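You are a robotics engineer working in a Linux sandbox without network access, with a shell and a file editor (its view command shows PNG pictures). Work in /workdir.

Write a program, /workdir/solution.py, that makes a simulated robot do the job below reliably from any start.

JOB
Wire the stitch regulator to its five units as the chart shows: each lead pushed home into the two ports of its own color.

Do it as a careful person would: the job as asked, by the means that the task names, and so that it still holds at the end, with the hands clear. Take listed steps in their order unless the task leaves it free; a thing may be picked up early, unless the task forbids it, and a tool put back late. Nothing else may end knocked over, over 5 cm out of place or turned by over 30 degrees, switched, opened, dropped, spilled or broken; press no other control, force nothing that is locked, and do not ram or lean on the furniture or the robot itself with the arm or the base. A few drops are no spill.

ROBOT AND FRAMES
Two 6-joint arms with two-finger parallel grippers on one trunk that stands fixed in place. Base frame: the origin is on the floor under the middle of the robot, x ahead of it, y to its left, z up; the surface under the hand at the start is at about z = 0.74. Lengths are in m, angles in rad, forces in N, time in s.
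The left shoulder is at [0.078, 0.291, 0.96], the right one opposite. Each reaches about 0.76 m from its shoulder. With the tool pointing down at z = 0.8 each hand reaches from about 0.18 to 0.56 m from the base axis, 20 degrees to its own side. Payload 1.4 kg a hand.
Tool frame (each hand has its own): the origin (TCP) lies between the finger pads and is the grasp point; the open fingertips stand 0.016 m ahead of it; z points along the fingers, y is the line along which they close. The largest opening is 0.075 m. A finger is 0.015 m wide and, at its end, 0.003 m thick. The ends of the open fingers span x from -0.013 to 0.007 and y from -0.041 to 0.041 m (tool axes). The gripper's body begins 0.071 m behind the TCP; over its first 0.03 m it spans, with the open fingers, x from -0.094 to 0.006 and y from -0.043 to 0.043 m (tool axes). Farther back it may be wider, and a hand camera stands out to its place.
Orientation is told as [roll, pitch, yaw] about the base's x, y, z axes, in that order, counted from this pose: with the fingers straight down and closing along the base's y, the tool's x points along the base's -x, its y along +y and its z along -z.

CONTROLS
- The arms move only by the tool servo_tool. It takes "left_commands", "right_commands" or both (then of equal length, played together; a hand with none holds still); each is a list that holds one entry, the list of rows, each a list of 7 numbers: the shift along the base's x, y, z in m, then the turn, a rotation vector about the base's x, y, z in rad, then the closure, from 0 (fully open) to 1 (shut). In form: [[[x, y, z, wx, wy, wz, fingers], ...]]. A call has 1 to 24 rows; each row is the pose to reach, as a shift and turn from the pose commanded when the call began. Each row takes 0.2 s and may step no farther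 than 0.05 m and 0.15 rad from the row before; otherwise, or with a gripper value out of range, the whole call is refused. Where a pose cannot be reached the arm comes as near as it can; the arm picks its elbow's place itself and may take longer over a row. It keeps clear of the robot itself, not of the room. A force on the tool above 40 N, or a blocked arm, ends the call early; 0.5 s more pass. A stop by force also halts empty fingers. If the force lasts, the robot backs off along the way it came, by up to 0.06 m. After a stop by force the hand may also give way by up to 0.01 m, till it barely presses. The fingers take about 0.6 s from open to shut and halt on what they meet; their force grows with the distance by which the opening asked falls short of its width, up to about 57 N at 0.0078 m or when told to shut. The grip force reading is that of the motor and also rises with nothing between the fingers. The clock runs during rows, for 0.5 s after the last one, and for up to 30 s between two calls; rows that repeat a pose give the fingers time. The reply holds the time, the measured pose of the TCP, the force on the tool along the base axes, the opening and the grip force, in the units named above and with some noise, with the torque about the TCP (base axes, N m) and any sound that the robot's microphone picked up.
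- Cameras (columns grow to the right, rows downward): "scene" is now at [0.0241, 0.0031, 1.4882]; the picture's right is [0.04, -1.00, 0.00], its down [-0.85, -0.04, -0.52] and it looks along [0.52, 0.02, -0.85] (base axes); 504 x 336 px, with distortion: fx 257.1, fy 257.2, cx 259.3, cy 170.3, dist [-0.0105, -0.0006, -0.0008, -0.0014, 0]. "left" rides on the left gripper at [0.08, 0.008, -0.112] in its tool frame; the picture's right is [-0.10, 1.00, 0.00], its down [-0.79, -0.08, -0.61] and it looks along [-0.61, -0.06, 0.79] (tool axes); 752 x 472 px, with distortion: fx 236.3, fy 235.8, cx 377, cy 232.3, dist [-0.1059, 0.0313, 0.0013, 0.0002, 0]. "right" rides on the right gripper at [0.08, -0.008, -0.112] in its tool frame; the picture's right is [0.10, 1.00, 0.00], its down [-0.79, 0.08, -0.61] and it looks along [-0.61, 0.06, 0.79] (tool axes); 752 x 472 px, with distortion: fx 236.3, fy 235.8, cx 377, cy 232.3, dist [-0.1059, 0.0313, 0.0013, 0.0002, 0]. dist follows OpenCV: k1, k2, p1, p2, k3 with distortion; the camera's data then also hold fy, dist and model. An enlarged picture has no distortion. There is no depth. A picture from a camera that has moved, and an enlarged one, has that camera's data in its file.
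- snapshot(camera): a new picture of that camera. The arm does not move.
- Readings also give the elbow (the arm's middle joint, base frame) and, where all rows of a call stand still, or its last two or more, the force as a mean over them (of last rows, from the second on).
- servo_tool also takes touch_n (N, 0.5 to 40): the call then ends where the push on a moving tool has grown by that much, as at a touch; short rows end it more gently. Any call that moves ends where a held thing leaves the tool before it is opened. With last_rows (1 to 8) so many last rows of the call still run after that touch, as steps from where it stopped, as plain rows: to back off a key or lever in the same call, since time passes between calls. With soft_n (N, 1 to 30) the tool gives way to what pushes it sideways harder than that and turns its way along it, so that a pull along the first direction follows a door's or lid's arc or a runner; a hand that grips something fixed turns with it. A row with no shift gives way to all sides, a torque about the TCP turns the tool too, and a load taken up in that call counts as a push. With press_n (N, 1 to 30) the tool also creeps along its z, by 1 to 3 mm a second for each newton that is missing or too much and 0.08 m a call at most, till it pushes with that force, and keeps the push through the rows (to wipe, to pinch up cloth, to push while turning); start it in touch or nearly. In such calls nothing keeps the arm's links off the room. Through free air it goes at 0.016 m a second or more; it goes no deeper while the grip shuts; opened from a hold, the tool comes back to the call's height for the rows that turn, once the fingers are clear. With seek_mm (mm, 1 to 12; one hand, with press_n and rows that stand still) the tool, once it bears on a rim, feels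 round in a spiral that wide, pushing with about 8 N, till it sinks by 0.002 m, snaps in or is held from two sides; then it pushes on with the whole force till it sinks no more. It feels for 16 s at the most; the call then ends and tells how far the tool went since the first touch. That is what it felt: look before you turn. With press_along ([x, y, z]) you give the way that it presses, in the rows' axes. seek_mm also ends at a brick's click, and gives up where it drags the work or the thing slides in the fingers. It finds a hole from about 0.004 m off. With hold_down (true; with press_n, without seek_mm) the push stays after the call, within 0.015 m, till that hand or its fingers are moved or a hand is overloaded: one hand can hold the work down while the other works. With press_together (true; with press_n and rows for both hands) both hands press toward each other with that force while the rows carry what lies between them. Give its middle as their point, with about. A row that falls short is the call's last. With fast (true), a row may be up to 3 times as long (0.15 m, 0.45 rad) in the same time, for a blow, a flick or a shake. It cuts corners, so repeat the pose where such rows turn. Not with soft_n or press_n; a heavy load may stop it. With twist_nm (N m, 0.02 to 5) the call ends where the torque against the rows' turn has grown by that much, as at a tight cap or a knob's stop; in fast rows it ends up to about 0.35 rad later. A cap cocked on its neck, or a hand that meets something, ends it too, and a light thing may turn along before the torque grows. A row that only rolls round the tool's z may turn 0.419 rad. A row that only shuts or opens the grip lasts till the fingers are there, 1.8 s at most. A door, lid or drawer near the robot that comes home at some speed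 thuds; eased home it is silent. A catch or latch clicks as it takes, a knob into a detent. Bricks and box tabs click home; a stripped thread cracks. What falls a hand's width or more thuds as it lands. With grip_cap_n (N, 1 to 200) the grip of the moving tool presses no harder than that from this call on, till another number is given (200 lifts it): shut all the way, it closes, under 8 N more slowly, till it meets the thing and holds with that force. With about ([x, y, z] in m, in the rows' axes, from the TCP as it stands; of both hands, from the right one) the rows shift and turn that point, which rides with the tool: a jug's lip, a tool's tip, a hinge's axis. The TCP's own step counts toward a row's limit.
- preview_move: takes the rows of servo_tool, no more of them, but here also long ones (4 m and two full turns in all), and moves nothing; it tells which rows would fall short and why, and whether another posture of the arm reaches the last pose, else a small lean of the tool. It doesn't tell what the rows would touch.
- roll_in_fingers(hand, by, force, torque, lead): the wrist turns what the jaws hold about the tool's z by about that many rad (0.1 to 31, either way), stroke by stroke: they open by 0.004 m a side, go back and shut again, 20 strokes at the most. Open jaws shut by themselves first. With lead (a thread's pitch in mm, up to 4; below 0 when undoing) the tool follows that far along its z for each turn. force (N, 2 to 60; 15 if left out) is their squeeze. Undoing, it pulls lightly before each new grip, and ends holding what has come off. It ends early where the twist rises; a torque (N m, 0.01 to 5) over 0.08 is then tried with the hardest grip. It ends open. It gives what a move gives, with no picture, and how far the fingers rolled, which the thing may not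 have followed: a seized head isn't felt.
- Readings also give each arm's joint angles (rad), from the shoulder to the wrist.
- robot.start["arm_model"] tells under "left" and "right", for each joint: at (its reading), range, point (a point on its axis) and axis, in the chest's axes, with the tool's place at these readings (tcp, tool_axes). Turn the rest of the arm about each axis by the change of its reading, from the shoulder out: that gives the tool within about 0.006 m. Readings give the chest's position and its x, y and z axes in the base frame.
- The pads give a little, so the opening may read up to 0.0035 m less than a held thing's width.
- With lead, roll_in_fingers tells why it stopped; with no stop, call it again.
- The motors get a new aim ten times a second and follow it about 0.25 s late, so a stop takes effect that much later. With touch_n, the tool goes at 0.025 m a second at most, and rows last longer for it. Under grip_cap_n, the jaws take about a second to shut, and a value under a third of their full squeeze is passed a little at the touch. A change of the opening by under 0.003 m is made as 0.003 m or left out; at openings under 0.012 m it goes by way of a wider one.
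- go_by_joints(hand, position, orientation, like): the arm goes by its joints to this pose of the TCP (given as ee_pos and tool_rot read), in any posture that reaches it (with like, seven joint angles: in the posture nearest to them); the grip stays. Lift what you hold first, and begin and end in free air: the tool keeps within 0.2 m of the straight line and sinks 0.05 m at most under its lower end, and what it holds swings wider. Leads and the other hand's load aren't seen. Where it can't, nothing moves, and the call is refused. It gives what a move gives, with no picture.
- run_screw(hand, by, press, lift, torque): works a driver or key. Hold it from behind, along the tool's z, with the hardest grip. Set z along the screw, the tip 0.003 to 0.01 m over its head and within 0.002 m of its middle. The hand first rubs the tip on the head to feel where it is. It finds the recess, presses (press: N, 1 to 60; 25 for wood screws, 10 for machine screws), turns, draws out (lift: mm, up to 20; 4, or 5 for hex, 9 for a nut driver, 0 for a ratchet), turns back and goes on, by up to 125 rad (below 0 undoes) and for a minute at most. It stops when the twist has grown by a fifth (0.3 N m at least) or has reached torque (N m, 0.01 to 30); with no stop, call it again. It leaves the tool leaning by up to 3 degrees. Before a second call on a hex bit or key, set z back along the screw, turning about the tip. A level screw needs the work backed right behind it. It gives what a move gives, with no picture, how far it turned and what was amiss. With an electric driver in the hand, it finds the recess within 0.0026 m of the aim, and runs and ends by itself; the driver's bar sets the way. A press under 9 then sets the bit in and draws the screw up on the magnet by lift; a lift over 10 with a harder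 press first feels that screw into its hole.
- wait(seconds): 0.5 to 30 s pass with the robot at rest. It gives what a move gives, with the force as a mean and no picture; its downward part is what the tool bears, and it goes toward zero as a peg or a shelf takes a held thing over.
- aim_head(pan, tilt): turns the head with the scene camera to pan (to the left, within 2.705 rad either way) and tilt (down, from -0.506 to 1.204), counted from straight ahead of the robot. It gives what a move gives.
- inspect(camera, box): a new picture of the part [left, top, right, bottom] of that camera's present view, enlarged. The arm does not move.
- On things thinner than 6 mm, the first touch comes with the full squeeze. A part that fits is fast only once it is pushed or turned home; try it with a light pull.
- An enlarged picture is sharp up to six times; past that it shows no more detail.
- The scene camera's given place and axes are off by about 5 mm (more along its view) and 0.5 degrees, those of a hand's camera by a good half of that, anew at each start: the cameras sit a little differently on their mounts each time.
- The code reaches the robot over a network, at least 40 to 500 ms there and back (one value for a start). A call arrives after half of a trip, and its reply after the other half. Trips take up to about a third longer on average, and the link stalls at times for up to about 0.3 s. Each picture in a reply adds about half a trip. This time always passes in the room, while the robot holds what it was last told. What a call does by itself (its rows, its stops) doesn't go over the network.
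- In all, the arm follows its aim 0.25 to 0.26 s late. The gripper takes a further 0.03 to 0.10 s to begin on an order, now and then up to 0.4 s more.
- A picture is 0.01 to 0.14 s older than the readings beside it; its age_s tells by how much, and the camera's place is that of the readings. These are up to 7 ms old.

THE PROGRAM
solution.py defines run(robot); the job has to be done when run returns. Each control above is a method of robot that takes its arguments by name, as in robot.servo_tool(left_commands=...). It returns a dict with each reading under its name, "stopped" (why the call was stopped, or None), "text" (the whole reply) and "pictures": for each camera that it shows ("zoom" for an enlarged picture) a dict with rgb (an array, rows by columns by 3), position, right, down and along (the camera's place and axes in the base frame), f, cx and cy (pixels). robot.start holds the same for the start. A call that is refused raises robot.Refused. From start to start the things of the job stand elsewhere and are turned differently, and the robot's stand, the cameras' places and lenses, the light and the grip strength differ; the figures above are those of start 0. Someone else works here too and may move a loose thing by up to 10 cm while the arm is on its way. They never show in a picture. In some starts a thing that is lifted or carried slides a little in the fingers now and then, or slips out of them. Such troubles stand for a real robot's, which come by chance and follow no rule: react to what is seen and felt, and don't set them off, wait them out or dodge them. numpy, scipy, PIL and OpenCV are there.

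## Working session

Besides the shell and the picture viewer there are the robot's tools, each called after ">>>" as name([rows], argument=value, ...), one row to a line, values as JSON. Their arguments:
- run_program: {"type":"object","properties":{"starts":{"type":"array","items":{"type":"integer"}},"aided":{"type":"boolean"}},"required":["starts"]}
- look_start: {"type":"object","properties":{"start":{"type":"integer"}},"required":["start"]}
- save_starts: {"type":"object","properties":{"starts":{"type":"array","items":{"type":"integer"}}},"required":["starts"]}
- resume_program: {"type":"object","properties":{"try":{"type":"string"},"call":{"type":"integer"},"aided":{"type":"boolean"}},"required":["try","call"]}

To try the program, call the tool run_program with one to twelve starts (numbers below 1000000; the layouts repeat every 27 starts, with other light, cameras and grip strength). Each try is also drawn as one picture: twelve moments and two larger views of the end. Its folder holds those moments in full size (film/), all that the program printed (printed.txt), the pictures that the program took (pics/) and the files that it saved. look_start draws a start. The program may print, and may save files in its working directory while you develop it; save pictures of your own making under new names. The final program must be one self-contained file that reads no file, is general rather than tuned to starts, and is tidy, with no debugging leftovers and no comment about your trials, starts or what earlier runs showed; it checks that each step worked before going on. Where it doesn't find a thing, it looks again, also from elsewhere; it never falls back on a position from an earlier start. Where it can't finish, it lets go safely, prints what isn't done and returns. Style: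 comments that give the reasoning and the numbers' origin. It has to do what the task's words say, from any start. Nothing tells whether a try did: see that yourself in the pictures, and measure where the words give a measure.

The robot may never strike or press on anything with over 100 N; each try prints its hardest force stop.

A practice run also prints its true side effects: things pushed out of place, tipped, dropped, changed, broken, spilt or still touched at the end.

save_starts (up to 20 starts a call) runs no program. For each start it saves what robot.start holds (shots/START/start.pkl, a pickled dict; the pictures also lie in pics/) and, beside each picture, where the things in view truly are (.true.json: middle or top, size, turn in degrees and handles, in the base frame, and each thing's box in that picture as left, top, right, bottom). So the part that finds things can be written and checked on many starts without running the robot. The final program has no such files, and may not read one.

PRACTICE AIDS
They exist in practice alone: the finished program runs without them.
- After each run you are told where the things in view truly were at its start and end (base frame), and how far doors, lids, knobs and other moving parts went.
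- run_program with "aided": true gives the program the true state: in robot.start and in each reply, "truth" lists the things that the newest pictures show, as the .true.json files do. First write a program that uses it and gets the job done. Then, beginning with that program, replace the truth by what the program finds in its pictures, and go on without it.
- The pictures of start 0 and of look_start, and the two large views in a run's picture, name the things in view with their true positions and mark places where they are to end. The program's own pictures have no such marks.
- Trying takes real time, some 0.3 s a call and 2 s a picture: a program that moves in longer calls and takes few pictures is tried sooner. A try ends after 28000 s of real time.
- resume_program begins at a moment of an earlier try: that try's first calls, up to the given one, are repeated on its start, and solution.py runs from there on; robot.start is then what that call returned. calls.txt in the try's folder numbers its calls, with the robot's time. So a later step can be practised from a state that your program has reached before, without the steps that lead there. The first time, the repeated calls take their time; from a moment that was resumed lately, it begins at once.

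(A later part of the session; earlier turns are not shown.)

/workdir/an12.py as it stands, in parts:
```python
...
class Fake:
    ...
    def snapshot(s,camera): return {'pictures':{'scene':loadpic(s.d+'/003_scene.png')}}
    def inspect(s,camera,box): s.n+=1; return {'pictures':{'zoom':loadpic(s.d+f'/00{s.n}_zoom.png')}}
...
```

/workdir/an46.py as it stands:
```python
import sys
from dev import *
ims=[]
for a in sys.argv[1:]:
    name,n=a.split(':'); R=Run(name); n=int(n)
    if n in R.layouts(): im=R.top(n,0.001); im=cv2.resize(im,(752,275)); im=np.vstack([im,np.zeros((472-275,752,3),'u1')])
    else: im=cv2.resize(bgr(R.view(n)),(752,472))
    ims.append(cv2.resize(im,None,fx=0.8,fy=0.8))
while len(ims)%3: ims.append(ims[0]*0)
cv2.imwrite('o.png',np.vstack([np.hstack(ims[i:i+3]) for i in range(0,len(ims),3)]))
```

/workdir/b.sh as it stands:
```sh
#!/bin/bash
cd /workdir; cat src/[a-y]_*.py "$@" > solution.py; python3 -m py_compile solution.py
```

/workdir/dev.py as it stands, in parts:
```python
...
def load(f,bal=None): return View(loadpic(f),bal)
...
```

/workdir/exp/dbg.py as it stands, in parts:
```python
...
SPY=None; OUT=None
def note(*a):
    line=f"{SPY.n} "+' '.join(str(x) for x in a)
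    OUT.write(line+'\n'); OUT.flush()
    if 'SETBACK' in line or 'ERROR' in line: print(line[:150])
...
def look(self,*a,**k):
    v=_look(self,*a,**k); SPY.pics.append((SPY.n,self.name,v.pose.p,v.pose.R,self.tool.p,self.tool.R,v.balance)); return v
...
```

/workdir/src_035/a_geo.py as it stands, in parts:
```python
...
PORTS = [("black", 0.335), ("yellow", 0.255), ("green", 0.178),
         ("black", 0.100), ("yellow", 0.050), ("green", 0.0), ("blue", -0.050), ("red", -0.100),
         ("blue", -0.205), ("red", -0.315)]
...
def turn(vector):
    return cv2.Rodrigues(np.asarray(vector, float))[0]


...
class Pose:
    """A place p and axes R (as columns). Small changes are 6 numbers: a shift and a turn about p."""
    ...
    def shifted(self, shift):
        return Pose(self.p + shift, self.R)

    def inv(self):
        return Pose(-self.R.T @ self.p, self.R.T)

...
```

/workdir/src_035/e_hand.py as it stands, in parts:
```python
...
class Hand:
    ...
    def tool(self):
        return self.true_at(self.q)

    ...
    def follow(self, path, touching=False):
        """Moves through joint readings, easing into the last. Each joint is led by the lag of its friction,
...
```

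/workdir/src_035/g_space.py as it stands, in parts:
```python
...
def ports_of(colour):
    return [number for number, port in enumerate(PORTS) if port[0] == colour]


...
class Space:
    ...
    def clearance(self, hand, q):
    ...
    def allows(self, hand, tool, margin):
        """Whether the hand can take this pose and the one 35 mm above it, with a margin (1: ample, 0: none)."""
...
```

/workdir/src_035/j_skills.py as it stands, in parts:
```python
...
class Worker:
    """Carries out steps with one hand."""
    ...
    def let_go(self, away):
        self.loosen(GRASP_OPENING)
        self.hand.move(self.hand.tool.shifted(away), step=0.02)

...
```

```bash
cd /workdir; awk '$1>=602 && $1<=724' runs/035_start61/notes.txt | grep -v 'LAYOUT\|SEATED' | cut -c1-200 | head -120; python3 an46.py 035_start61:402 035_start61:421 035_start61:437 035_start61:444 035_start61:526 035_start61:533 035_start61:619 035_start61:649 035_start61:694
```

```text
602 STEP 7.8 right yellow (-203,10 275) B 35 -> (-150,134 285) 
605   see yellow [-206.3   14.5  -27.7] [ 47.5   7.2 -84.4] 1.0 err [ 2. -4.  1.] 8
607   see yellow [-204.1   13.7  -27.8] [ 48.6   8.4 -84.7] 0.98 err [ 4. -4.  1.] 8
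609   see yellow [-204.1   13.8  -27.4] [ 48.7   8.  -84.5] 0.98 err [ 4. -4.  2.] 8
609   grasp miss [ 3.  -3.7  0.2] [0.8 1.  1.5]
610   width 0.014 held [-2.7 -0.  15.5] [180.   33.4   0. ] seen [-2.7 -3.7 15.5] [-116.2   33.4   -0.9]
612   tipping 0.01 1 0.0
619 STEP 1.2 left yellow (-143,133 295) A 35 ->  4
622   see yellow [-144.6  131.2  -31.6] [ 90.8  -1.1 -64.4] 0.95 err [ 4. -8.  1.] 176
624   see yellow [-144.9  130.7  -31.5] [ 90.4  -0.5 -64.3] 1.0 err [ 3. -9.  2.] 177
626   see yellow [-145.1  131.7  -30.8] [ 90.7  -0.1 -64.9] 0.95 err [ 4. -8.  2.] -37
626   grasp miss [-0.5 -0.9 -1.1] [0.  0.8 1.3]
627   width 0.014 held [-5.9  0.  17.1] [180. -35. 180.] seen [-5.9  0.7 17.1] [ -89.9  -35.  -179.2]
627   tipping 0.01 -1 0.5235987755982988
634 STEP 1.3 left yellow (-193,136 275) A 35 ->  4
637   see yellow [-193.   129.1  -32.6] [ 90.3  -4.6 -84.7] 0.86 err [  5. -11.   0.] 9
639   see yellow [-192.1  133.5  -30.9] [ 91.   -1.1 -84.6] 1.0 err [ 6. -7.  2.] 9
641   see yellow [-192.4  131.8  -30.8] [ 90.6  -1.1 -85.1] 1.0 err [ 6. -8.  2.] 9
641   grasp miss [-0.9 -0.9  0.9] [-2.4 -0.3  1.3]
642   width 0.014 held [-5.   0.  18.9] [180.  -34.3 180. ] seen [-5.   0.8 18.9] [ -89.5  -34.3 -179.5]
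642   tipping 0.01 1 1.5707963267948966
649 STEP 2.9 left yellow (-194,145 286) A 35 ->  4
652   see yellow [-194.1  139.9  -31.6] [ 91.4  -2.6 -74.2] 0.91 err [ 5. -9.  1.] 14
654   see yellow [-193.9  141.5  -30.7] [ 91.2  -0.8 -73.6] 0.99 err [ 5. -8.  2.] 14
656   see yellow [-193.5  141.1  -30.7] [ 91.1  -1.1 -73.5] 0.99 err [ 6. -8.  2.] 14
656   grasp miss [-1.  -2.6 -0.5] [0.  0.9 2. ]
657   width 0.014 held [-5.9  0.  17.8] [180.  -34.1 180. ] seen [-5.9  2.7 17.8] [-88.4 -34.1 180. ]
657   tipping 0.01 -1 0.5235987755982988
664 STEP 1.5 left yellow (-219,146 270) A 35 ->  4
667   see yellow [-218.8  141.9  -30.9] [ 90.9  -1.9 -90.5] 0.92 err [ 6. -8.  2.] 5
669   see yellow [-218.6  142.1  -30.4] [ 90.8  -1.1 -90.3] 0.99 err [ 6. -8.  3.] 6
671   see yellow [-218.5  142.2  -30.5] [ 90.3  -0.6 -90.5] 1.0 err [ 6. -8.  2.] 5
671   grasp miss [ 0.9 -1.4 -0.3] [-0.8  0.1  1.5]
672   width 0.014 held [-4.3  0.  16.9] [180.  -34.5 180. ] seen [-4.3  1.4 16.9] [ -89.4  -34.5 -179.8]
672   tipping 0.01 -1 0.5235987755982988
679 STEP 1.5 left yellow (-238,150 257) A 35 ->  4
682   see yellow [-237.9  145.2  -31. ] [  88.6   -2.3 -102.6] 0.95 err [ 6. -9.  2.] -1
684   see yellow [-237.5  145.4  -30.5] [  89.6   -1.4 -102.2] 0.94 err [ 7. -9.  2.] -0
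686   see yellow [-236.6  146.8  -30. ] [  89.7    0.2 -101.6] 0.95 err [ 8. -7.  3.] 0
686   grasp miss [ 2.9 -3.9 -1. ] [0.1 0.1 1.5]
687   width 0.014 held [-3.1  0.  15.1] [180.  -35.4 180. ] seen [-3.1  4.2 15.1] [-89.1 -35.4 179.3]
687   tipping 0.01 -1 0.5235987755982988
694 STEP 3.4 left yellow (-254,157 250) A 35 ->  4
697   see yellow [-256.6  147.2  -33.2] [  75.2   -3.  -110. ] 0.81 err [  4. -15.  -1.] -0
699   see yellow [-253.3  153.9  -29.4] [  77.1   -0.1 -110.1] 0.98 err [ 7. -8.  3.] -0
701   see yellow [-252.8  154.4  -30.1] [  79.1   -0.8 -109.4] 0.87 err [ 8. -8.  2.] 0
701   grasp miss [ 2.1 -2.   0.7] [ 0.1 -1.3  0.6]
702   width 0.014 held [-2.8  0.  16.8] [180.  -34.7 180. ] seen [-2.8  2.7 16.8] [-91.3 -34.7 179.4]
702   tipping 0.01 -1 1.0471975511965976
709 STEP 4.7 left yellow (-261,159 239) A 20 -> (-231,159 270) 4
712   see yellow [-260.2  156.   -28.4] [  69.4    0.1 -120.1] 0.99 err [ 7. -8.  3.] -0
714   see yellow [-259.3  156.6  -27.3] [  69.1    2.5 -121.8] 0.99 err [ 8. -7.  4.] -2
716   see yellow [-259.1  156.3  -28. ] [  71.     2.4 -121.1] 1.0 err [ 8. -8.  3.] -1
716   grasp miss [ 1.1 -2.6  1.9] [0.5 0.6 2. ]
717   width 0.0142 held [-3.8  0.  15.6] [180.  -21.5 180. ] seen [-3.8  3.3 15.6] [-93.1 -21.5 179.1]
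717   tipping 0.017 -1 1.5707963267948966
```

View /workdir/o.png

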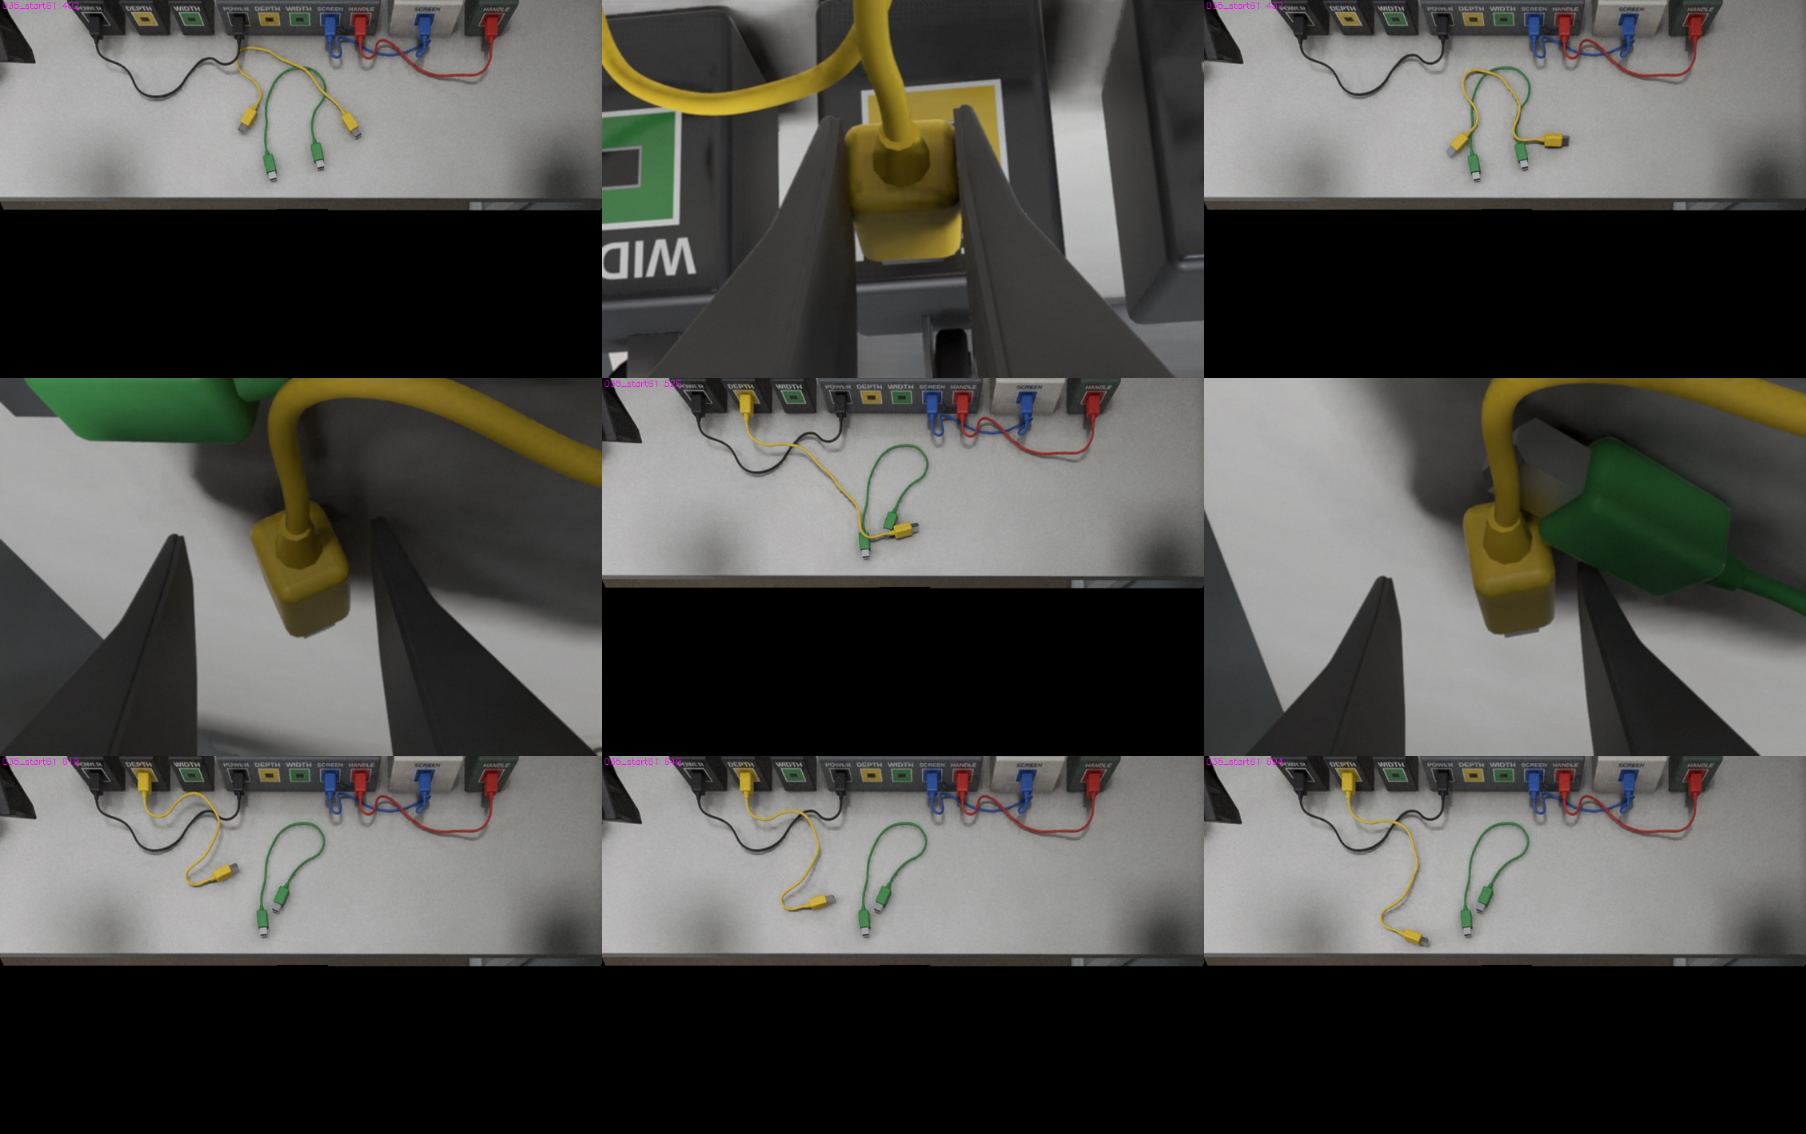

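```bash
cd /workdir; for s in 58 60 56; do echo == $s; python3 brief.py 035_start$s | cut -c1-170 | grep -B3 -A1 TIP; done; grep -c tipping runs/03[235]_start*/notes.txt | grep -v ':0'
```

```text
== 58
123 1.2 left yellow (-179,88 253) A 35 ->  4 g t0.6 f P! P   [169]  
169 2.1 left green (-141,-45 205) A 3 -> (-131,-19 244) 2 g g t2.2 f P! P   [212] gre(-185,41 226) 
212 1.7 left green (-185,41 226) A 35 ->  5 **  the fingers did not get round the plug   [232]  
232 4.3 right green (-185,42 223) B 15 -> (-80,-42 285) g TIP   [251] gre(-93,-42 286) 
251 1.3 left green (-93,-42 286) A 35 ->  5 **  the fingers did not get round the plug   [270] bla(-23,251 155) 
270 2.9 left green (-95,-46 284) A 35 ->  5 g TIP   [287] gre(-156,-46 270) 
287 1.5 left green (-156,-46 270) A 35 ->  5 g TIP   [302]  
302 3.0 left green (-151,-44 269) A 35 ->  5 g TIP   [317] gre(-178,-41 266) 
317 1.5 left green (-178,-41 266) A 35 ->  5 g TIP <servo_tool None ["left hand out of reach, approached as far as the arm can: row 10 (row 10: the arm would meet> **  ou
335 3.1 left green (-178,-42 266) A 35 ->  5 g TIP   [350] gre(-201,-39 271) 
350 1.6 left green (-201,-39 271) A 35 ->  5 g TIP   [367] gre(-199,-40 248) 
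367 1.6 left green (-199,-40 248) A 35 ->  5 g TIP   [382] bla(-23,252 153) gre(-216,-36 264) 
382 3.2 left green (-216,-36 264) A 35 ->  5 g TIP   [398] gre(-219,-30 238) 
398 2.3 left green (-219,-30 238) A 35 ->  5 g TIP   [413] gre(-221,-29 258) 
413 3.2 left green (-221,-29 258) A 35 ->  5 g TIP   [429] gre(-234,1 194) 
429 3.2 left green (-234,1 194) A 3 -> (-204,1 236) 5 g g g g t-7.6 t-7.4 **  the plug did not go in   [496] gre(-191,9 293) 
== 60
88 1.0 left yellow (-144,40 233) A 35 ->  4 g t1.7 f P P! P   [135]  
135 4.1 left black (-193,369 203) B -12 -> (-73,200 300) g   [151] bla(-165,288 196) bla(-74,201 295) 
151 0.6 left black (-74,201 295) A 35 ->  3 g t2.9 f P! P   [185] bla(-186,248 135) 
185 1.9 left black (-186,248 135) A -12 -> (-186,248 101) 0 g TIP   [204]  
   [209]  
   [214] bla(-193,244 148) 
214 3.2 left black (-193,244 148) B -12 -> (-80,320 75) g TIP   [233] bla(-97,303 56) 
233 0.7 left black (-97,303 56) A 35 ->  0 g t1.8 f P! P   [267]  
--
292 3.5 right blue (-60,-124 156) A -25 -> (-120,-98 117) 6 g g t1.7 f P! P   [337]  
337 4.4 right blue (-98,-199 154) B 15 -> (-137,-263 300) g   [354] blu(-142,-273 247) 
354 4.3 left blue (-142,-273 247) A 25 -> (-80,-190 315) g   [372] blu(-111,-225 304) 
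372 1.6 right blue (-111,-225 304) A 38 ->  8 g TIP   [387] blu(-129,-216 314) 
387 2.0 right blue (-129,-216 314) A 38 ->  8 g TIP   [402] blu(-133,-223 323) 
402 3.0 right blue (-133,-223 323) A 38 ->  8 g TIP   [417] blu(-146,-201 295) 
417 3.9 right blue (-146,-201 295) A 20 -> (-104,-202 311) 8 g TIP   [432] gre(-186,-185 194) blu(-161,-207 295) 
432 5.1 right blue (-161,-207 295) A 20 -> (-115,-206 311) 8 g g **  the fingers do not hold the plug alone   [452] blu(-116,-210 309) 
452 4.5 right blue (-116,-210 309) A 38 ->  8 g TIP   [467] blu(-131,-220 307) 
467 6.5 right blue (-131,-220 307) A 38 ->  8 g TIP   [482] blu(-131,-211 330) 
482 3.2 right blue (-131,-211 330) A 38 ->  8 g TIP   [497]  
497 4.8 right blue (-134,-212 326) A 38 ->  8 g TIP   [512] blu(-140,-223 318) 
512 6.6 left blue (-140,-223 318) A 25 -> (-80,-190 315) g TIP   [529] blu(-83,-190 356) 
529 1.0 right blue (-83,-190 356) A 38 ->  8 g t1.1 f P! P   [575] blu(-22,-54 208) 
== 56
148 3.3 left yellow (-88,83 191) B 15 -> (-87,229 75) g   [164] yel(-94,227 82) 
164 0.4 left yellow (-94,227 82) A 35 ->  1 g t1.2 f P P! P   [210]  
210 5.8 right yellow (-73,0 193) B 25 -> (-80,75 270) g   [228] yel(-101,74 295) 
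228 2.3 left yellow (-101,74 295) A 35 ->  4 g TIP   [243]  
243 2.7 left yellow (-102,79 297) A 35 ->  4 g TIP   [258] yel(-115,73 297) 
258 6.3 left yellow (-115,73 297) A 35 ->  4 g TIP <servo_tool None ["left hand out of reach, approached as far as the arm can: row 4 (row 4: the arm would meet t> **  ou
273 7.3 left yellow (-118,69 297) A 35 ->  4 g TIP   [288] yel(-125,61 263) 
288 2.9 left yellow (-125,61 263) A 35 ->  4 g t0.7 f f P P! P   [341]  
runs/032_start7/notes.txt:3
runs/035_start56/notes.txt:4
runs/035_start58/notes.txt:11
runs/035_start60/notes.txt:11
runs/035_start61/notes.txt:10
```

```bash
cd /workdir; python3 an46.py 035_start58:169 035_start58:212 035_start58:251 035_start58:302 035_start58:429 035_start60:337 035_start60:354 035_start60:372 035_start60:482 035_start56:210 035_start56:228 035_start56:288; for a in "58 169 300" "60 337 420" "56 210 290"; do set -- $a; echo == $1;  awk -v a=$2 -v b=$3 '$1>=a && $1<=b' runs/035_start$1/notes.txt | grep 'STEP\|width\|tipping' | cut -c1-200; done
```

```text
== 58
169 STEP 2.1 left green (-141,-45 205) A 3 -> (-131,-19 244) 2
180   width 0.0169 held [-5.4 -0.  13.9] [180.   -3.1 180. ] seen [-5.4 -0.5 13.9] [ 180.    -3.1 -179.6]
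185   width 0.0169 held [-4.1  0.  18.5] [180.  -34.9 180. ] seen [-4.1  1.  18.5] [179.9 -34.9 180. ]
212 STEP 1.7 left green (-185,41 226) A 35 ->  5
232 STEP 4.3 right green (-185,42 223) B 15 -> (-80,-42 285) 
242   width 0.0141 held [ 0.3 -0.  12.9] [180.   14.2   0. ] seen [ 0.3 -0.3 12.9] [-117.3   14.2   -0.2]
244   tipping 0.01 1 0.0
251 STEP 1.3 left green (-93,-42 286) A 35 ->  5
270 STEP 2.9 left green (-95,-46 284) A 35 ->  5
280   width 0.0141 held [-4.  -0.  17.1] [180.  -34.6 180. ] seen [-4.  -0.5 17.1] [ -91.   -34.6 -179.8]
280   tipping 0.01 -1 1.0471975511965976
287 STEP 1.5 left green (-156,-46 270) A 35 ->  5
295   width 0.0141 held [-3.2  0.  15.6] [180.  -35.1 180. ] seen [-3.2  1.9 15.6] [-90.2 -35.  179.1]
295   tipping 0.01 1 0.0
== 60
337 STEP 4.4 right blue (-98,-199 154) B 15 -> (-137,-263 300) 
345   width 0.017 held [ 0.7  0.  10.2] [180.   15.3   0. ] seen [ 0.7  2.1 10.2] [-179.3   15.3   -0.2]
354 STEP 4.3 left blue (-142,-273 247) A 25 -> (-80,-190 315) 
364   width 0.017 held [-3.8 -0.  16.2] [180.  -26.6 180. ] seen [-3.8 -1.9 16.2] [179.6 -26.6 179.9]
372 STEP 1.6 right blue (-111,-225 304) A 38 ->  8
380   width 0.0205 held [-5.1  0.  17.6] [180.  -37.5 180. ] seen [-5.1  1.4 17.6] [-157.8  -37.5 -179.7]
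380   tipping 0.017 1 1.5707963267948966
387 STEP 2.0 right blue (-129,-216 314) A 38 ->  8
395   width 0.0214 held [-6.4 -0.  17.5] [180.  -38.9 180. ] seen [-6.4 -0.3 17.5] [-152.9  -38.9 -179.3]
395   tipping 0.01 -1 0.5235987755982988
402 STEP 3.0 right blue (-133,-223 323) A 38 ->  8
410   width 0.0214 held [-4.2 -0.  17. ] [180.  -39.8 180. ] seen [-4.2 -0.2 17. ] [-152.2  -39.8 -179. ]
410   tipping 0.01 1 1.0471975511965976
417 STEP 3.9 right blue (-146,-201 295) A 20 -> (-104,-202 311) 8
== 56
210 STEP 5.8 right yellow (-73,0 193) B 25 -> (-80,75 270) 
220   width 0.0168 held [ 2.7 -0.  13.9] [180.  27.   0.] seen [ 2.7 -1.9 13.9] [-178.9   27.     0.5]
228 STEP 2.3 left yellow (-101,74 295) A 35 ->  4
236   width 0.0139 held [-3.6 -0.  19.4] [180. -34. 180.] seen [-3.6 -1.7 19.4] [-117.1  -34.  -179.7]
236   tipping 0.01 1 0.0
243 STEP 2.7 left yellow (-102,79 297) A 35 ->  4
251   width 0.0139 held [-6.6  0.  19.2] [180.  -33.2 180. ] seen [-6.6  0.5 19.2] [-90.9 -33.1 177.2]
251   tipping 0.01 -1 0.5235987755982988
258 STEP 6.3 left yellow (-115,73 297) A 35 ->  4
266   width 0.0209 held [-7.4  0.  19.3] [180.  -33.9 180. ] seen [-7.4  3.1 19.3] [-155.5  -33.9  179.8]
266   tipping 0.017 1 0.5235987755982988
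273 STEP 7.3 left yellow (-118,69 297) A 35 ->  4
281   width 0.0139 held [-6.2  0.  18.3] [180.  -33.9 180. ] seen [-6.2  0.2 18.3] [-106.3  -33.9 -179.9]
281   tipping 0.025 -1 0.5235987755982988
288 STEP 2.9 left yellow (-125,61 263) A 35 ->  4
```

View /workdir/o.png

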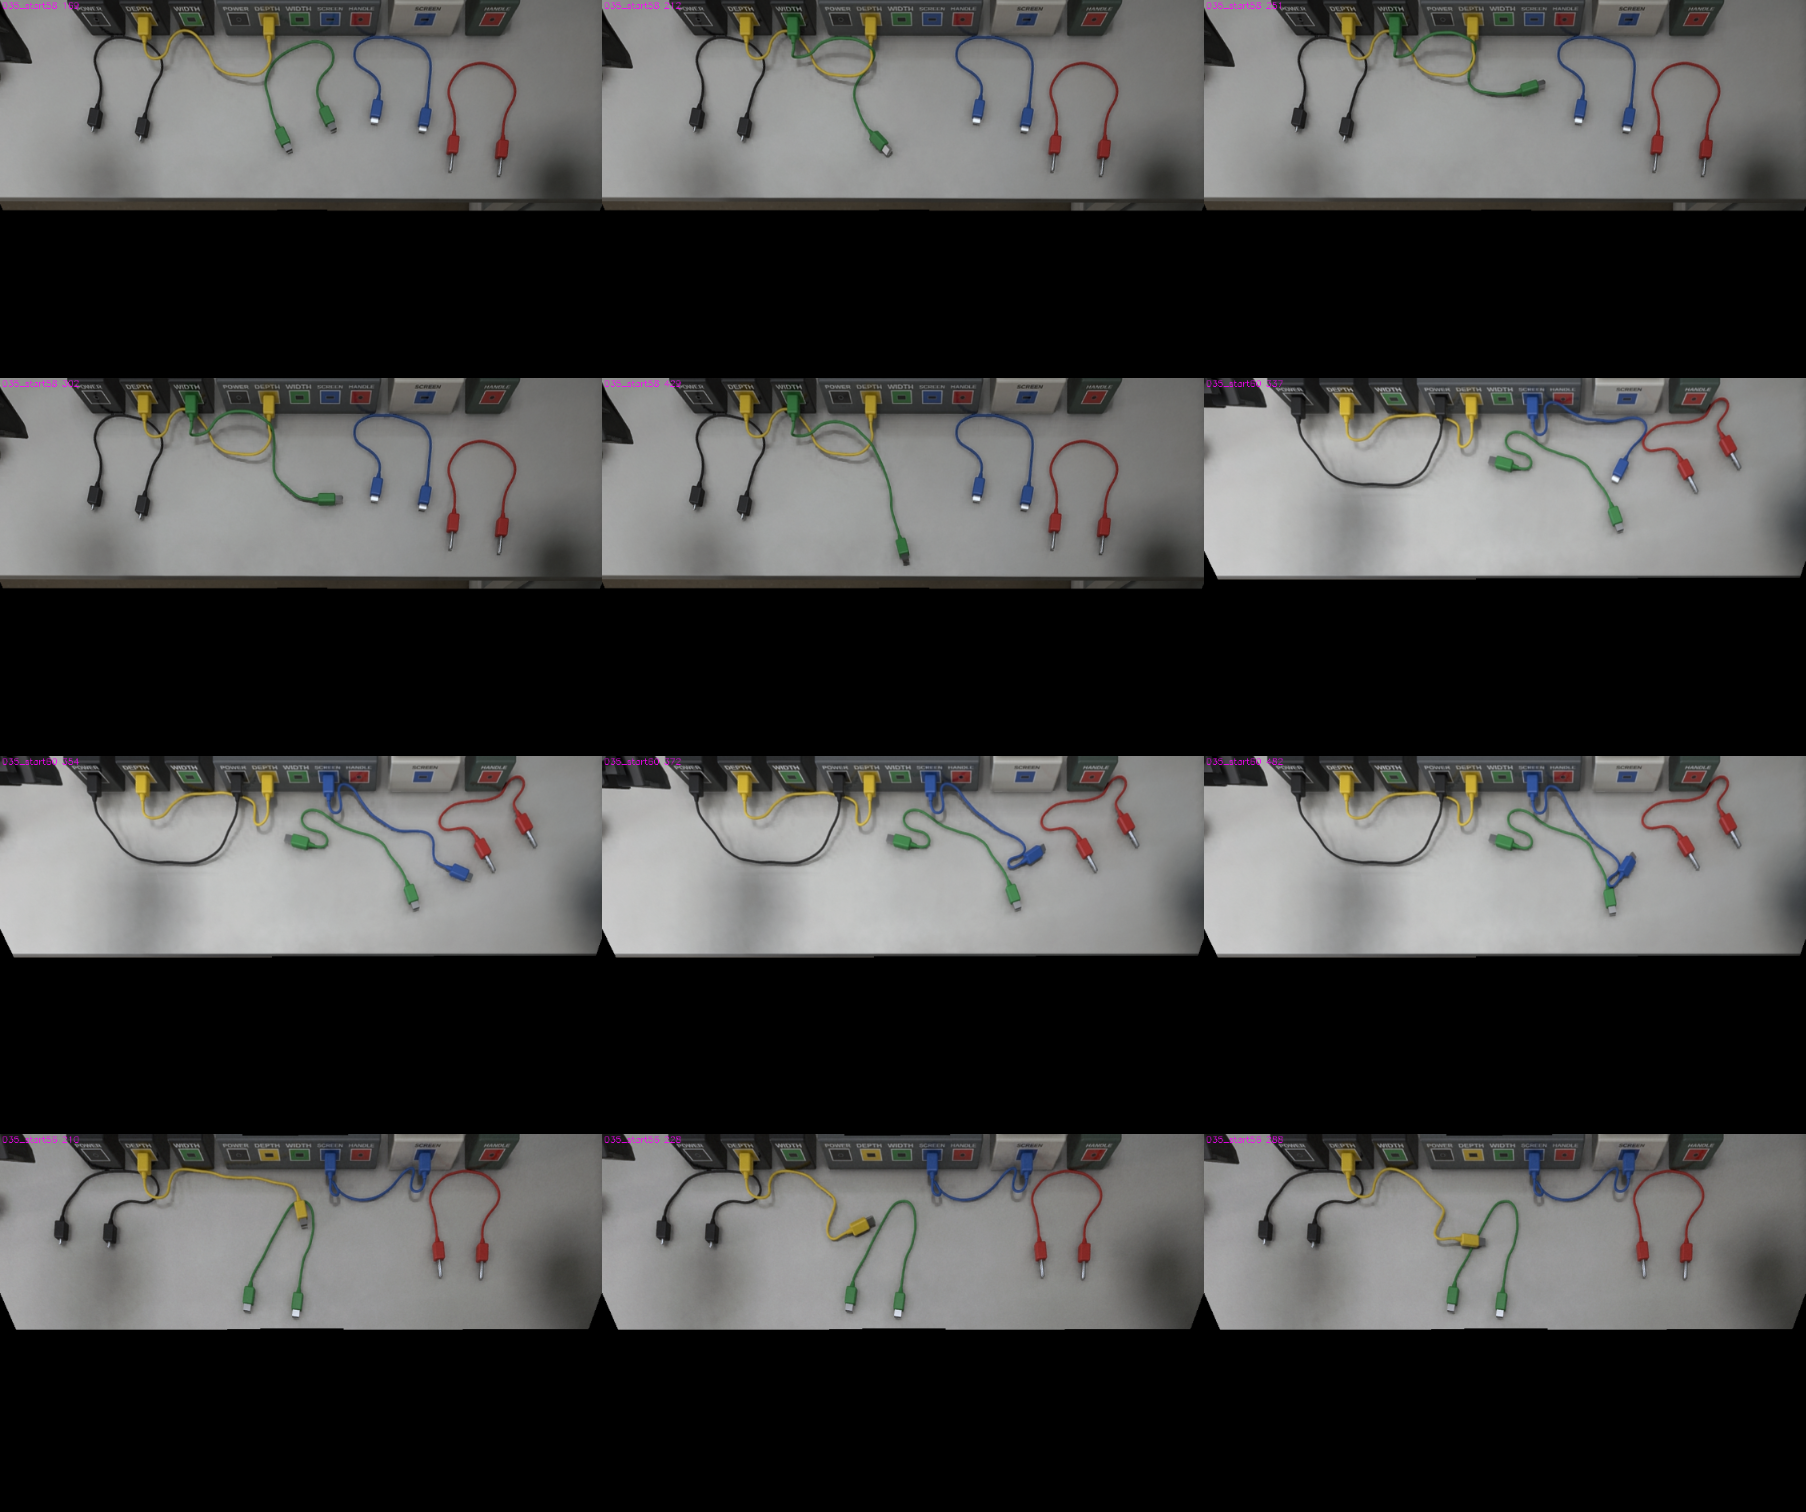

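```bash
cd /workdir; cat sub.py; cat src/f_room.py; for a in 58:284 61:616 56:240; do s=${a%:*}; n=${a#*:}; grep -n "^ *\($((n-2))\|$((n-1))\|$n\|$((n+1))\)[ .:]" runs/035_start$s/calls.txt | cut -c1-120; done; python3 - <<'E'
import pickle,numpy as np
d=pickle.load(open('shots/0/start.pkl','rb')); m=d['arm_model']['left']
print(np.degrees(m['range']).round(), np.round(m['axis'],2), np.round(m['point'],3))
E
```

```text
def sub(p,*pairs):
    s=open(p).read()
    for a,b in pairs:
        assert s.count(a)>=1,(p,a[:70]); s=s.replace(a,b)
    open(p,'w').write(s)
def between(p,a,b,new):
    s=open(p).read(); i=s.index(a); k=s.index(b,i) if b else len(s); open(p,'w').write(s[:i]+new+s[k:])

# ---------------------------------------------------------------------------
# The head's camera: where the row stands, and where the plugs lie
# ---------------------------------------------------------------------------
HEAD_POSES = [(0, 0.95), (0, 0.85), (0.12, 1.05), (-0.12, 1.0)]     # pan, tilt


def search_row(view):
    """The row's rough pose: the level one, facing the robot, that puts most colour onto its plates."""
    xs, ys, headings = np.meshgrid(np.arange(0.42, 0.68, 0.004), np.arange(-0.3, 0.3, 0.004), np.radians(np.arange(-12, 13, 1.5)))
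    score = 0
    for colour, along in PORTS:
        if colour != "black":
            image = cv2.GaussianBlur(view.map(colour), (0, 0), 1.5)
            spots = np.stack([xs - along * np.sin(headings), ys + along * np.cos(headings), 0 * xs + PORT_Z], -1)
            score = score + np.minimum(sample(image, view.project(spots)), 0.7)
    best = np.unravel_index(score.argmax(), score.shape)
    return level([xs[best], ys[best], PORT_Z], headings[best]) if score[best] > 2.0 else None


class Head:
    """The scene camera. Its own small error of pose is learnt together with the row's pose."""

    def __init__(self, robot):
        self.robot, self.camera, self.error = robot, Camera(robot, "scene"), np.zeros(6)
        self.aimed = None

    def aim(self, number):
        pose = HEAD_POSES[number % len(HEAD_POSES)]
        if pose != self.aimed:
            self.robot.aim_head(pan=pose[0], tilt=pose[1])
            self.aimed = pose
            self.look()

    def look(self, at=None, zoom=1):
        view = self.camera.whole() if zoom == 1 else self.camera.enlarged(self.camera.lens.told + self.error, at, zoom)
        view.pose = view.told + self.error
        return view

    def find_row(self):
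        row = search_row(self.camera.lens)
        if row is None:
            return None
        views = [self.look(row([0, along, 0]), 4) for along in (0.13, -0.14)]
        sights = [(view, *plate_spots(view, row, 0.015)) for view in views]
        if min(len(points) for _, points, _ in sights) < 3:
            return None

        def moved(x):
            return level(row.p + np.r_[x[6:8], 0], row.heading() + x[8])

        def misses(x):
            return np.concatenate([(view.project(moved(x)(row.inv()(points)), view.told + x[:6]) - spots).ravel()
                                   for view, points, spots in sights])

        # The camera is specified to about 5 mm and half a degree.
        x, _, error = solve(misses, 1.0, information_of([0.005] * 3, [0.009] * 3, 0.05, 0.05, 0.2), steps=10)
        self.error = x[:6]
        return moved(x) if np.median(np.abs(error)) < 1.5 else None
282:282 471.2 s servo_tool
283:283 472.8 s servo_tool
284:284 476.4 s servo_tool
285:285 476.6 s inspect
614:614 1091.3 s servo_tool
615:615 1092.9 s servo_tool
616:616 1098.0 s servo_tool
617:617 1098.3 s inspect
238:238 457.8 s servo_tool
239:239 459.8 s servo_tool
240:240 463.8 s servo_tool
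241:241 464.2 s inspect
[[-148.  173.]
 [ -88.  118.]
 [   0.    0.]
 [   2.  175.]
 [ -88.   88.]
 [   2.  178.]
 [-118.  118.]] [[ 0.    0.   -1.  ]
 [ 0.47  0.88  0.  ]
 [ 0.    0.    0.  ]
 [ 0.47  0.88  0.  ]
 [ 0.47  0.88  0.  ]
 [ 0.88 -0.47  0.02]
 [-0.02  0.    1.  ]] [[ 0.06   0.3   -0.041]
 [ 0.078  0.29   0.   ]
 [ 0.078  0.29   0.   ]
 [ 0.125  0.265  0.258]
 [ 0.343  0.148  0.306]
 [ 0.38   0.128  0.233]
 [ 0.346  0.147  0.197]]
```

```bash
cd /workdir; cat > exp/auto.py <<'E'

def preset(job):
    r=SPY.snapshot(camera='scene'); job.head.look(); F=[]
    for t in r.get('truth',[]):
        if t['name'].endswith(' plug') and t['centre'][2]>0.775:
            p=job.space.row.inv()(t['centre'])
            n=min(ports_of(t['name'].split()[0]),key=lambda n:abs(PORTS[n][1]-p[1]))
            if p[0]>-0.03 and abs(PORTS[n][1]-p[1])<0.02: F.append(n)
    note('FILLED',F); job.space.filled|=set(F); job.space.snapped|=set(F); job.space.first_seen={n:{} for n in F}
E
cat > exp/tip.py <<'E'

STEPS=5
ANGLES=[75,95,115,135,135]
def tip_over(self):
    hand, plug = self.hand, self.hand.tool @ self.held
    want=ANGLES.pop(0)
    for angle in range(want,50,-10):
      for height, yaw, sense in itertools.product((0.04,0.06,0.09,0.12), np.radians([0, -20, 20]), (-1,1)):
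        def rolled(a,h): return Pose(plug.p + Z*h, turn(Z * yaw) @ plug.R @ turn(X * sense * np.radians(a))) @ self.held.inv()
        for low in (0.004,0.010,0.017):
            goal=rolled(55,low); away = Z * 0.02 - goal.R[:, 2] * 0.025
            if self.space.allows(hand, goal, 0.3) and self.space.allows(hand, goal.shifted(away), 0): break
        else: continue
        path=hand.path(hand.tool.shifted(Z*height), rolled(55,height), rolled(angle,height), step=0.015)
        back=path and hand.path(rolled(55,height), goal, step=0.015,start=path[-1])
        if back and min(self.space.clearance(hand, q) for q in path+back) > 0:
            note("  tipping", angle, height, low, sense, yaw)
            hand.follow(path); SPY.inspect(camera='scene',box=[130,60,380,230]); hand.follow(back); self.let_go(away); return
    note('no tipping')
Worker.tip_over=tip_over
E
./b.sh exp/dbg.py exp/auto.py exp/tip.py
```

```text
(no output)
```

>>> resume_program(try="035_start58", call=284, aided=true)

```text
start 58: the program ran to its end; ended at 722 s after 141 calls; force stops 0; side effects: none; picture: runs/036_start58/film.png
truly, at the start (base frame, m): black lead middle [0.489, 0.351, 0.743]; black plug middle [0.399, 0.405, 0.747], turned 79.0 degrees; black plug middle [0.384, 0.322, 0.747], turned 79.0 degrees; yellow lead middle [0.523, 0.144, 0.744]; yellow plug middle [0.481, 0.143, 0.747], turned 73.0 degrees; yellow plug middle [0.457, 0.063, 0.747], turned 73.0 degrees; green lead middle [0.479, 0.055, 0.743]; green plug middle [0.366, 0.079, 0.747], turned 115.0 degrees; green plug middle [0.402, 0.004, 0.747], turned 115.0 degrees; blue lead middle [0.499, -0.112, 0.743]; blue plug middle [0.415, -0.081, 0.747], turned 80.0 degrees; blue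 plug middle [0.401, -0.164, 0.747], turned 80.0 degrees; red lead middle [0.446, -0.263, 0.743]; red plug middle [0.344, -0.211, 0.747], turned 85.0 degrees; red plug middle [0.337, -0.295, 0.747], turned 85.0 degrees
truly, at the end (base frame, m): black lead middle [0.489, 0.351, 0.743]; black plug middle [0.399, 0.405, 0.747], turned 79.0 degrees; black plug middle [0.384, 0.322, 0.747], turned 79.0 degrees; yellow lead middle [0.495, 0.205, 0.766]; yellow plug middle [0.531, 0.305, 0.782], turned -90.0 degrees; yellow plug middle [0.531, 0.1, 0.782], turned -91.0 degrees; green lead middle [0.494, 0.129, 0.776]; green plug middle [0.531, 0.05, 0.782], turned 90.0 degrees; green plug middle [0.532, 0.228, 0.782], turned -90.0 degrees; blue lead middle [0.488, -0.085, 0.743]; blue plug middle [0.411, 0.032, 0.747], turned 27.0 degrees; blue plug middle [0.401, -0.164, 0.747], turned 82.0 degrees; red lead middle [0.446, -0.263, 0.743]; red plug middle [0.344, -0.211, 0.747], turned 85.0 degrees; red plug middle [0.337, -0.295, 0.747], turned 85.0 degrees
30 SETBACK out of reach
68 SETBACK out of reach
Not done: the black lead is not home in its unit; the black lead is not home in the regulator; the blue lead is not home in the regulator; the red lead is not home in the regulator; the blue lead is not home in its unit; the red lead is not home in its unit.
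calls 141 clock 718.5
```

```bash
cd /workdir; grep 'STEP\|see \|width\|tipping\|SETBACK\|FILLED\| ! ' runs/036_start58/notes.txt | cut -c1-200
```

```text
8 FILLED [1, 4, 2]
11 STEP 1.5 left green (-156,-46 270) A 35 ->  5
23   see green [-159.4  -55.7  -32.7] [ 86.7  -4.1 -87.8] 0.98 err [ -2. -21.   0.] -2
25   see green [-159.2  -52.   -29.8] [ 87.3  -1.4 -87.7] 0.95 err [ -2. -18.   3.] -2
27   see green [-158.7  -51.2  -29.2] [ 89.1  -1.  -87.3] 0.97 err [ -1. -17.   4.] -1
28   width 0.014 held [-3.5  0.  18.1] [180.  -34.3 180. ] seen [-3.5  2.8 18.1] [-89.9 -34.3 178.9]
28   tipping 75 0.04 0.004 1 0.3490658503988659
29   ! servo_tool None ["left hand out of reach, approached as far as the arm can: row 14 (row 14: the arm would meet the robot's body; short by 0.003 m and 0.105 rad)"]
30 SETBACK out of reach
31   ! servo_tool None ["left hand out of reach, approached as far as the arm can: row 1 (row 1: the arm would meet the robot's body; short by 0.008 m and 0.0 rad)"]
38 STEP 1.7 left green (-147,-48 284) A 35 ->  5
41   see green [-151.2  -63.4  -36.1] [ 92.5  -7.1 -75.7] 0.75 err [ -0. -28.  -4.] -180
43   see green [-152.3  -54.5  -29.5] [ 93.8  -1.9 -77.1] 0.92 err [ -2. -19.   3.] 179
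45   see green [-151.7  -55.6  -29.7] [ 94.1  -2.6 -77.9] 0.81 err [ -1. -20.   2.] 178
47   see green [-151.   -53.3  -29.1] [ 94.3  -1.8 -78.7] 0.88 err [ -0. -18.   3.] 177
48   width 0.0141 held [-2.  -0.  16.6] [180.  -34.5 180. ] seen [-2.  -0.5 16.6] [ -86.8  -34.5 -179. ]
48   tipping 85 0.12 0.004 1 0.3490658503988659
58 STEP 3.8 left green (-157,-49 290) A 35 ->  5
61   see green [-160.7  -54.2  -28.4] [-43.2  -1.8 -71.1] 0.97 err [ -1. -18.   2.] 180
63   see green [-158.7  -51.8  -27.4] [-43.4  -0.6 -70.8] 0.99 err [  1. -16.   3.] -180
65   see green [-158.7  -52.7  -27.6] [-43.4  -1.1 -70.8] 0.97 err [  1. -16.   2.] -180
66   width 0.0214 held [-6.2  0.  18.8] [180.  -34.1 180. ] seen [-6.2  0.5 18.8] [ 151.4  -34.1 -179.5]
66   tipping 95 0.04 0.004 1 0.3490658503988659
67   ! servo_tool None ["left hand out of reach, approached as far as the arm can: row 17 (row 17: the arm would meet the robot's body; short by 0.003 m and 0.122 rad)"]
68 SETBACK out of reach
69   ! servo_tool None ["left hand out of reach, approached as far as the arm can: row 2 (row 2: the arm would meet the robot's body; short by 0.01 m and 0.0 rad)"]
76 STEP 4.1 right green (-159,-53 289) A 3 -> (-129,-53 307) 5
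88   see green [-162.1  -45.5  -36.8] [  1.1  -0.  -74.6] 0.98 err [  2. -12.  -2.] -180
90   see green [-162.2  -45.6  -35.6] [  0.7  -0.3 -74.1] 1.0 err [  2. -12.  -1.] -179
92   see green [-160.7  -47.   -34.6] [ -0.1  -0.1 -75. ] 0.95 err [  3. -14.   0.] 180
93   width 0.0169 held [-5.7  0.  13.3] [180.   -2.9 180. ] seen [-5.7  0.7 13.3] [ 179.6   -2.9 -179.4]
98   width 0.0171 held [-4.5 -0.  18.5] [180.  -34.8 180. ] seen [-4.5 -0.9 18.5] [-179.9  -34.8 -180. ]
125 STEP 3.7 left blue (-130,-130 169) B 15 -> (-132,-13 90) 
128   see blue [-129.2 -134.8  -32.4] [  0.1   0.2 170.3] 1.0 err [  2. -19.   3.] 0
130   see blue [-129.6 -133.8  -31.4] [ -1.   -0.7 170.8] 1.0 err [  2. -18.   4.] 1
132   see blue [-129.8 -133.4  -31.5] [ -0.7  -0.8 170.9] 0.89 err [  2. -17.   4.] 1
133   width 0.0171 held [ 0.8 -0.  14. ] [180.   15.9   0. ] seen [ 0.8 -0.4 14. ] [179.3  15.9  -0.2]
```

```bash
cd /workdir; awk '$1>=212 && $1<=282' runs/035_start58/notes.txt | grep -v 'LAYOUT\|SEATED' | cut -c1-150; grep -c "not get round" runs/03[235]_start*/notes.txt | grep -v ':0'; grep -h -B1 "not get round" runs/03[235]_start*/notes.txt | grep miss
```

```text
212 STEP 1.7 left green (-185,41 226) A 35 ->  5
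215   see green [-188.8   32.7  -31. ] [  46.1   -2.5 -137.4] 0.99 err [  1. -19.  -1.] -0
217   see green [-188.8   32.4  -31.5] [  44.2   -2.7 -136.4] 0.99 err [  1. -20.  -2.] 1
219   see green [-185.5   34.2  -28.1] [  45.3   -1.3 -136.8] 0.97 err [  4. -18.   2.] 0
219   grasp miss [ 2.7 -9.9 -1.6] [ 0.8 -0.3  1.3]
221   see green [-188.5   32.5  -31. ] [  44.1   -1.9 -136.7] 0.97 err [  1. -20.  -1.] 0
221   grasp miss [-4.4  6.3  4.4] [-4.2  2.8  1.9]
223   see green [-186.    34.4  -28. ] [  44.8   -2.  -136.8] 1.0 err [  4. -18.   2.] 0
225   see green [-186.6   34.3  -29. ] [  45.1   -2.  -136.8] 0.99 err [  3. -18.   1.] 0
225   grasp miss [-0.8 -6.2  1. ] [-1.5  0.7  0.4]
227   see green [-188.2   32.6  -30.9] [  44.1   -1.9 -136.7] 0.92 err [  1. -20.  -1.] 0
227   grasp miss [-1.9  6.   2.8] [-1.   1.   0.9]
227 SETBACK the fingers did not get round the plug
232 STEP 4.3 right green (-185,42 223) B 15 -> (-80,-42 285) 
235   see green [-186.3   45.   -29.9] [  47.    -1.1 -137. ] 1.0 err [ 4. -8.  0.] 1
237   see green [-184.    43.6  -30. ] [  47.1   -0.1 -137.2] 0.99 err [  7. -10.  -0.] 1
239   see green [-184.    43.9  -30.6] [  47.6    1.  -137.7] 0.89 err [ 7. -9. -1.] 0
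239   grasp miss [ 0.6 -0.1  3.2] [-2.1 -1.4  0.2]
241   see green [-185.6   44.4  -30.1] [  47.7    0.6 -137.4] 0.86 err [ 5. -9. -0.] 1
241   grasp miss [ 0.3 -0.2  0.4] [0.8 0.8 0.7]
242   width 0.0141 held [ 0.3 -0.  12.9] [180.   14.2   0. ] seen [ 0.3 -0.3 12.9] [-117.3   14.2   -0.2]
244   tipping 0.01 1 0.0
251 STEP 1.3 left green (-93,-42 286) A 35 ->  5
254   see green [-95.6 -50.2 -34.2] [ 87.5  -3.4 -74. ] 0.95 err [  1. -19.  -1.] -0
256   see green [-96.3 -47.3 -31.3] [ 88.2  -0.2 -74.5] 0.87 err [  0. -17.   2.] -1
258   see green [-96.4 -46.7 -30.9] [ 88.3  -0.  -75.2] 0.8 err [  0. -16.   2.] -1
258   grasp miss [3.8 3.1 2.7] [-1.4  1.2  0.9]
260   see green [-95.4 -45.5 -31. ] [ 87.9  -0.5 -75.7] 0.8 err [  1. -15.   2.] -2
260   grasp miss [3.5 2.7 3.3] [-3.6  1.1  1.9]
262   see green [-94.5 -44.  -29.5] [ 87.7   0.3 -75.7] 0.87 err [  2. -13.   4.] -2
264   see green [-95.2 -44.6 -30.8] [ 87.7   0.2 -76.1] 0.83 err [  1. -14.   2.] -2
264   grasp miss [2.1 1.5 2.7] [1.1 0.  0.6]
266   see green [-95.  -46.1 -31.3] [ 88.2  -1.  -75.8] 0.86 err [  2. -15.   2.] -2
266   grasp miss [-1.3  0.3  2.9] [-1.   0.9  1.9]
266 SETBACK the fingers did not get round the plug
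270 STEP 2.9 left green (-95,-46 284) A 35 ->  5
273   see green [-95.4 -51.4 -34.8] [ 87.1  -4.2 -73.5] 0.99 err [  1. -21.  -2.] 0
275   see green [-96.1 -48.  -31.4] [ 89.1  -0.9 -73.7] 0.95 err [  0. -17.   2.] 0
277   see green [-96.  -48.3 -31.7] [ 88.9  -1.1 -73.9] 0.99 err [  1. -17.   1.] 0
277   grasp miss [0.5 1.8 2.1] [-1.3  1.4  0.8]
279   see green [-96.3 -47.4 -31.1] [ 89.2  -0.4 -74. ] 0.96 err [  0. -17.   2.] 0
279   grasp miss [1.1 0.5 0.1] [1.2 0.2 0.4]
280   width 0.0141 held [-4.  -0.  17.1] [180.  -34.6 180. ] seen [-4.  -0.5 17.1] [ -91.   -34.6 -179.8]
280   tipping 0.01 -1 1.0471975511965976
runs/035_start58/notes.txt:2
runs/035_start61/notes.txt:4
227   grasp miss [-1.9  6.   2.8] [-1.   1.   0.9]
266   grasp miss [-1.3  0.3  2.9] [-1.   0.9  1.9]
541   grasp miss [4.1 1.1 6.5] [ 1.3 -0.9  3.7]
560   grasp miss [4.  0.3 5.9] [-3.   0.1  3.1]
579   grasp miss [ 3.3 -0.8  5.4] [-3.6  1.1  3.4]
598   grasp miss [ 6.4 -2.   1.4] [-2.2  1.7  2.1]
```

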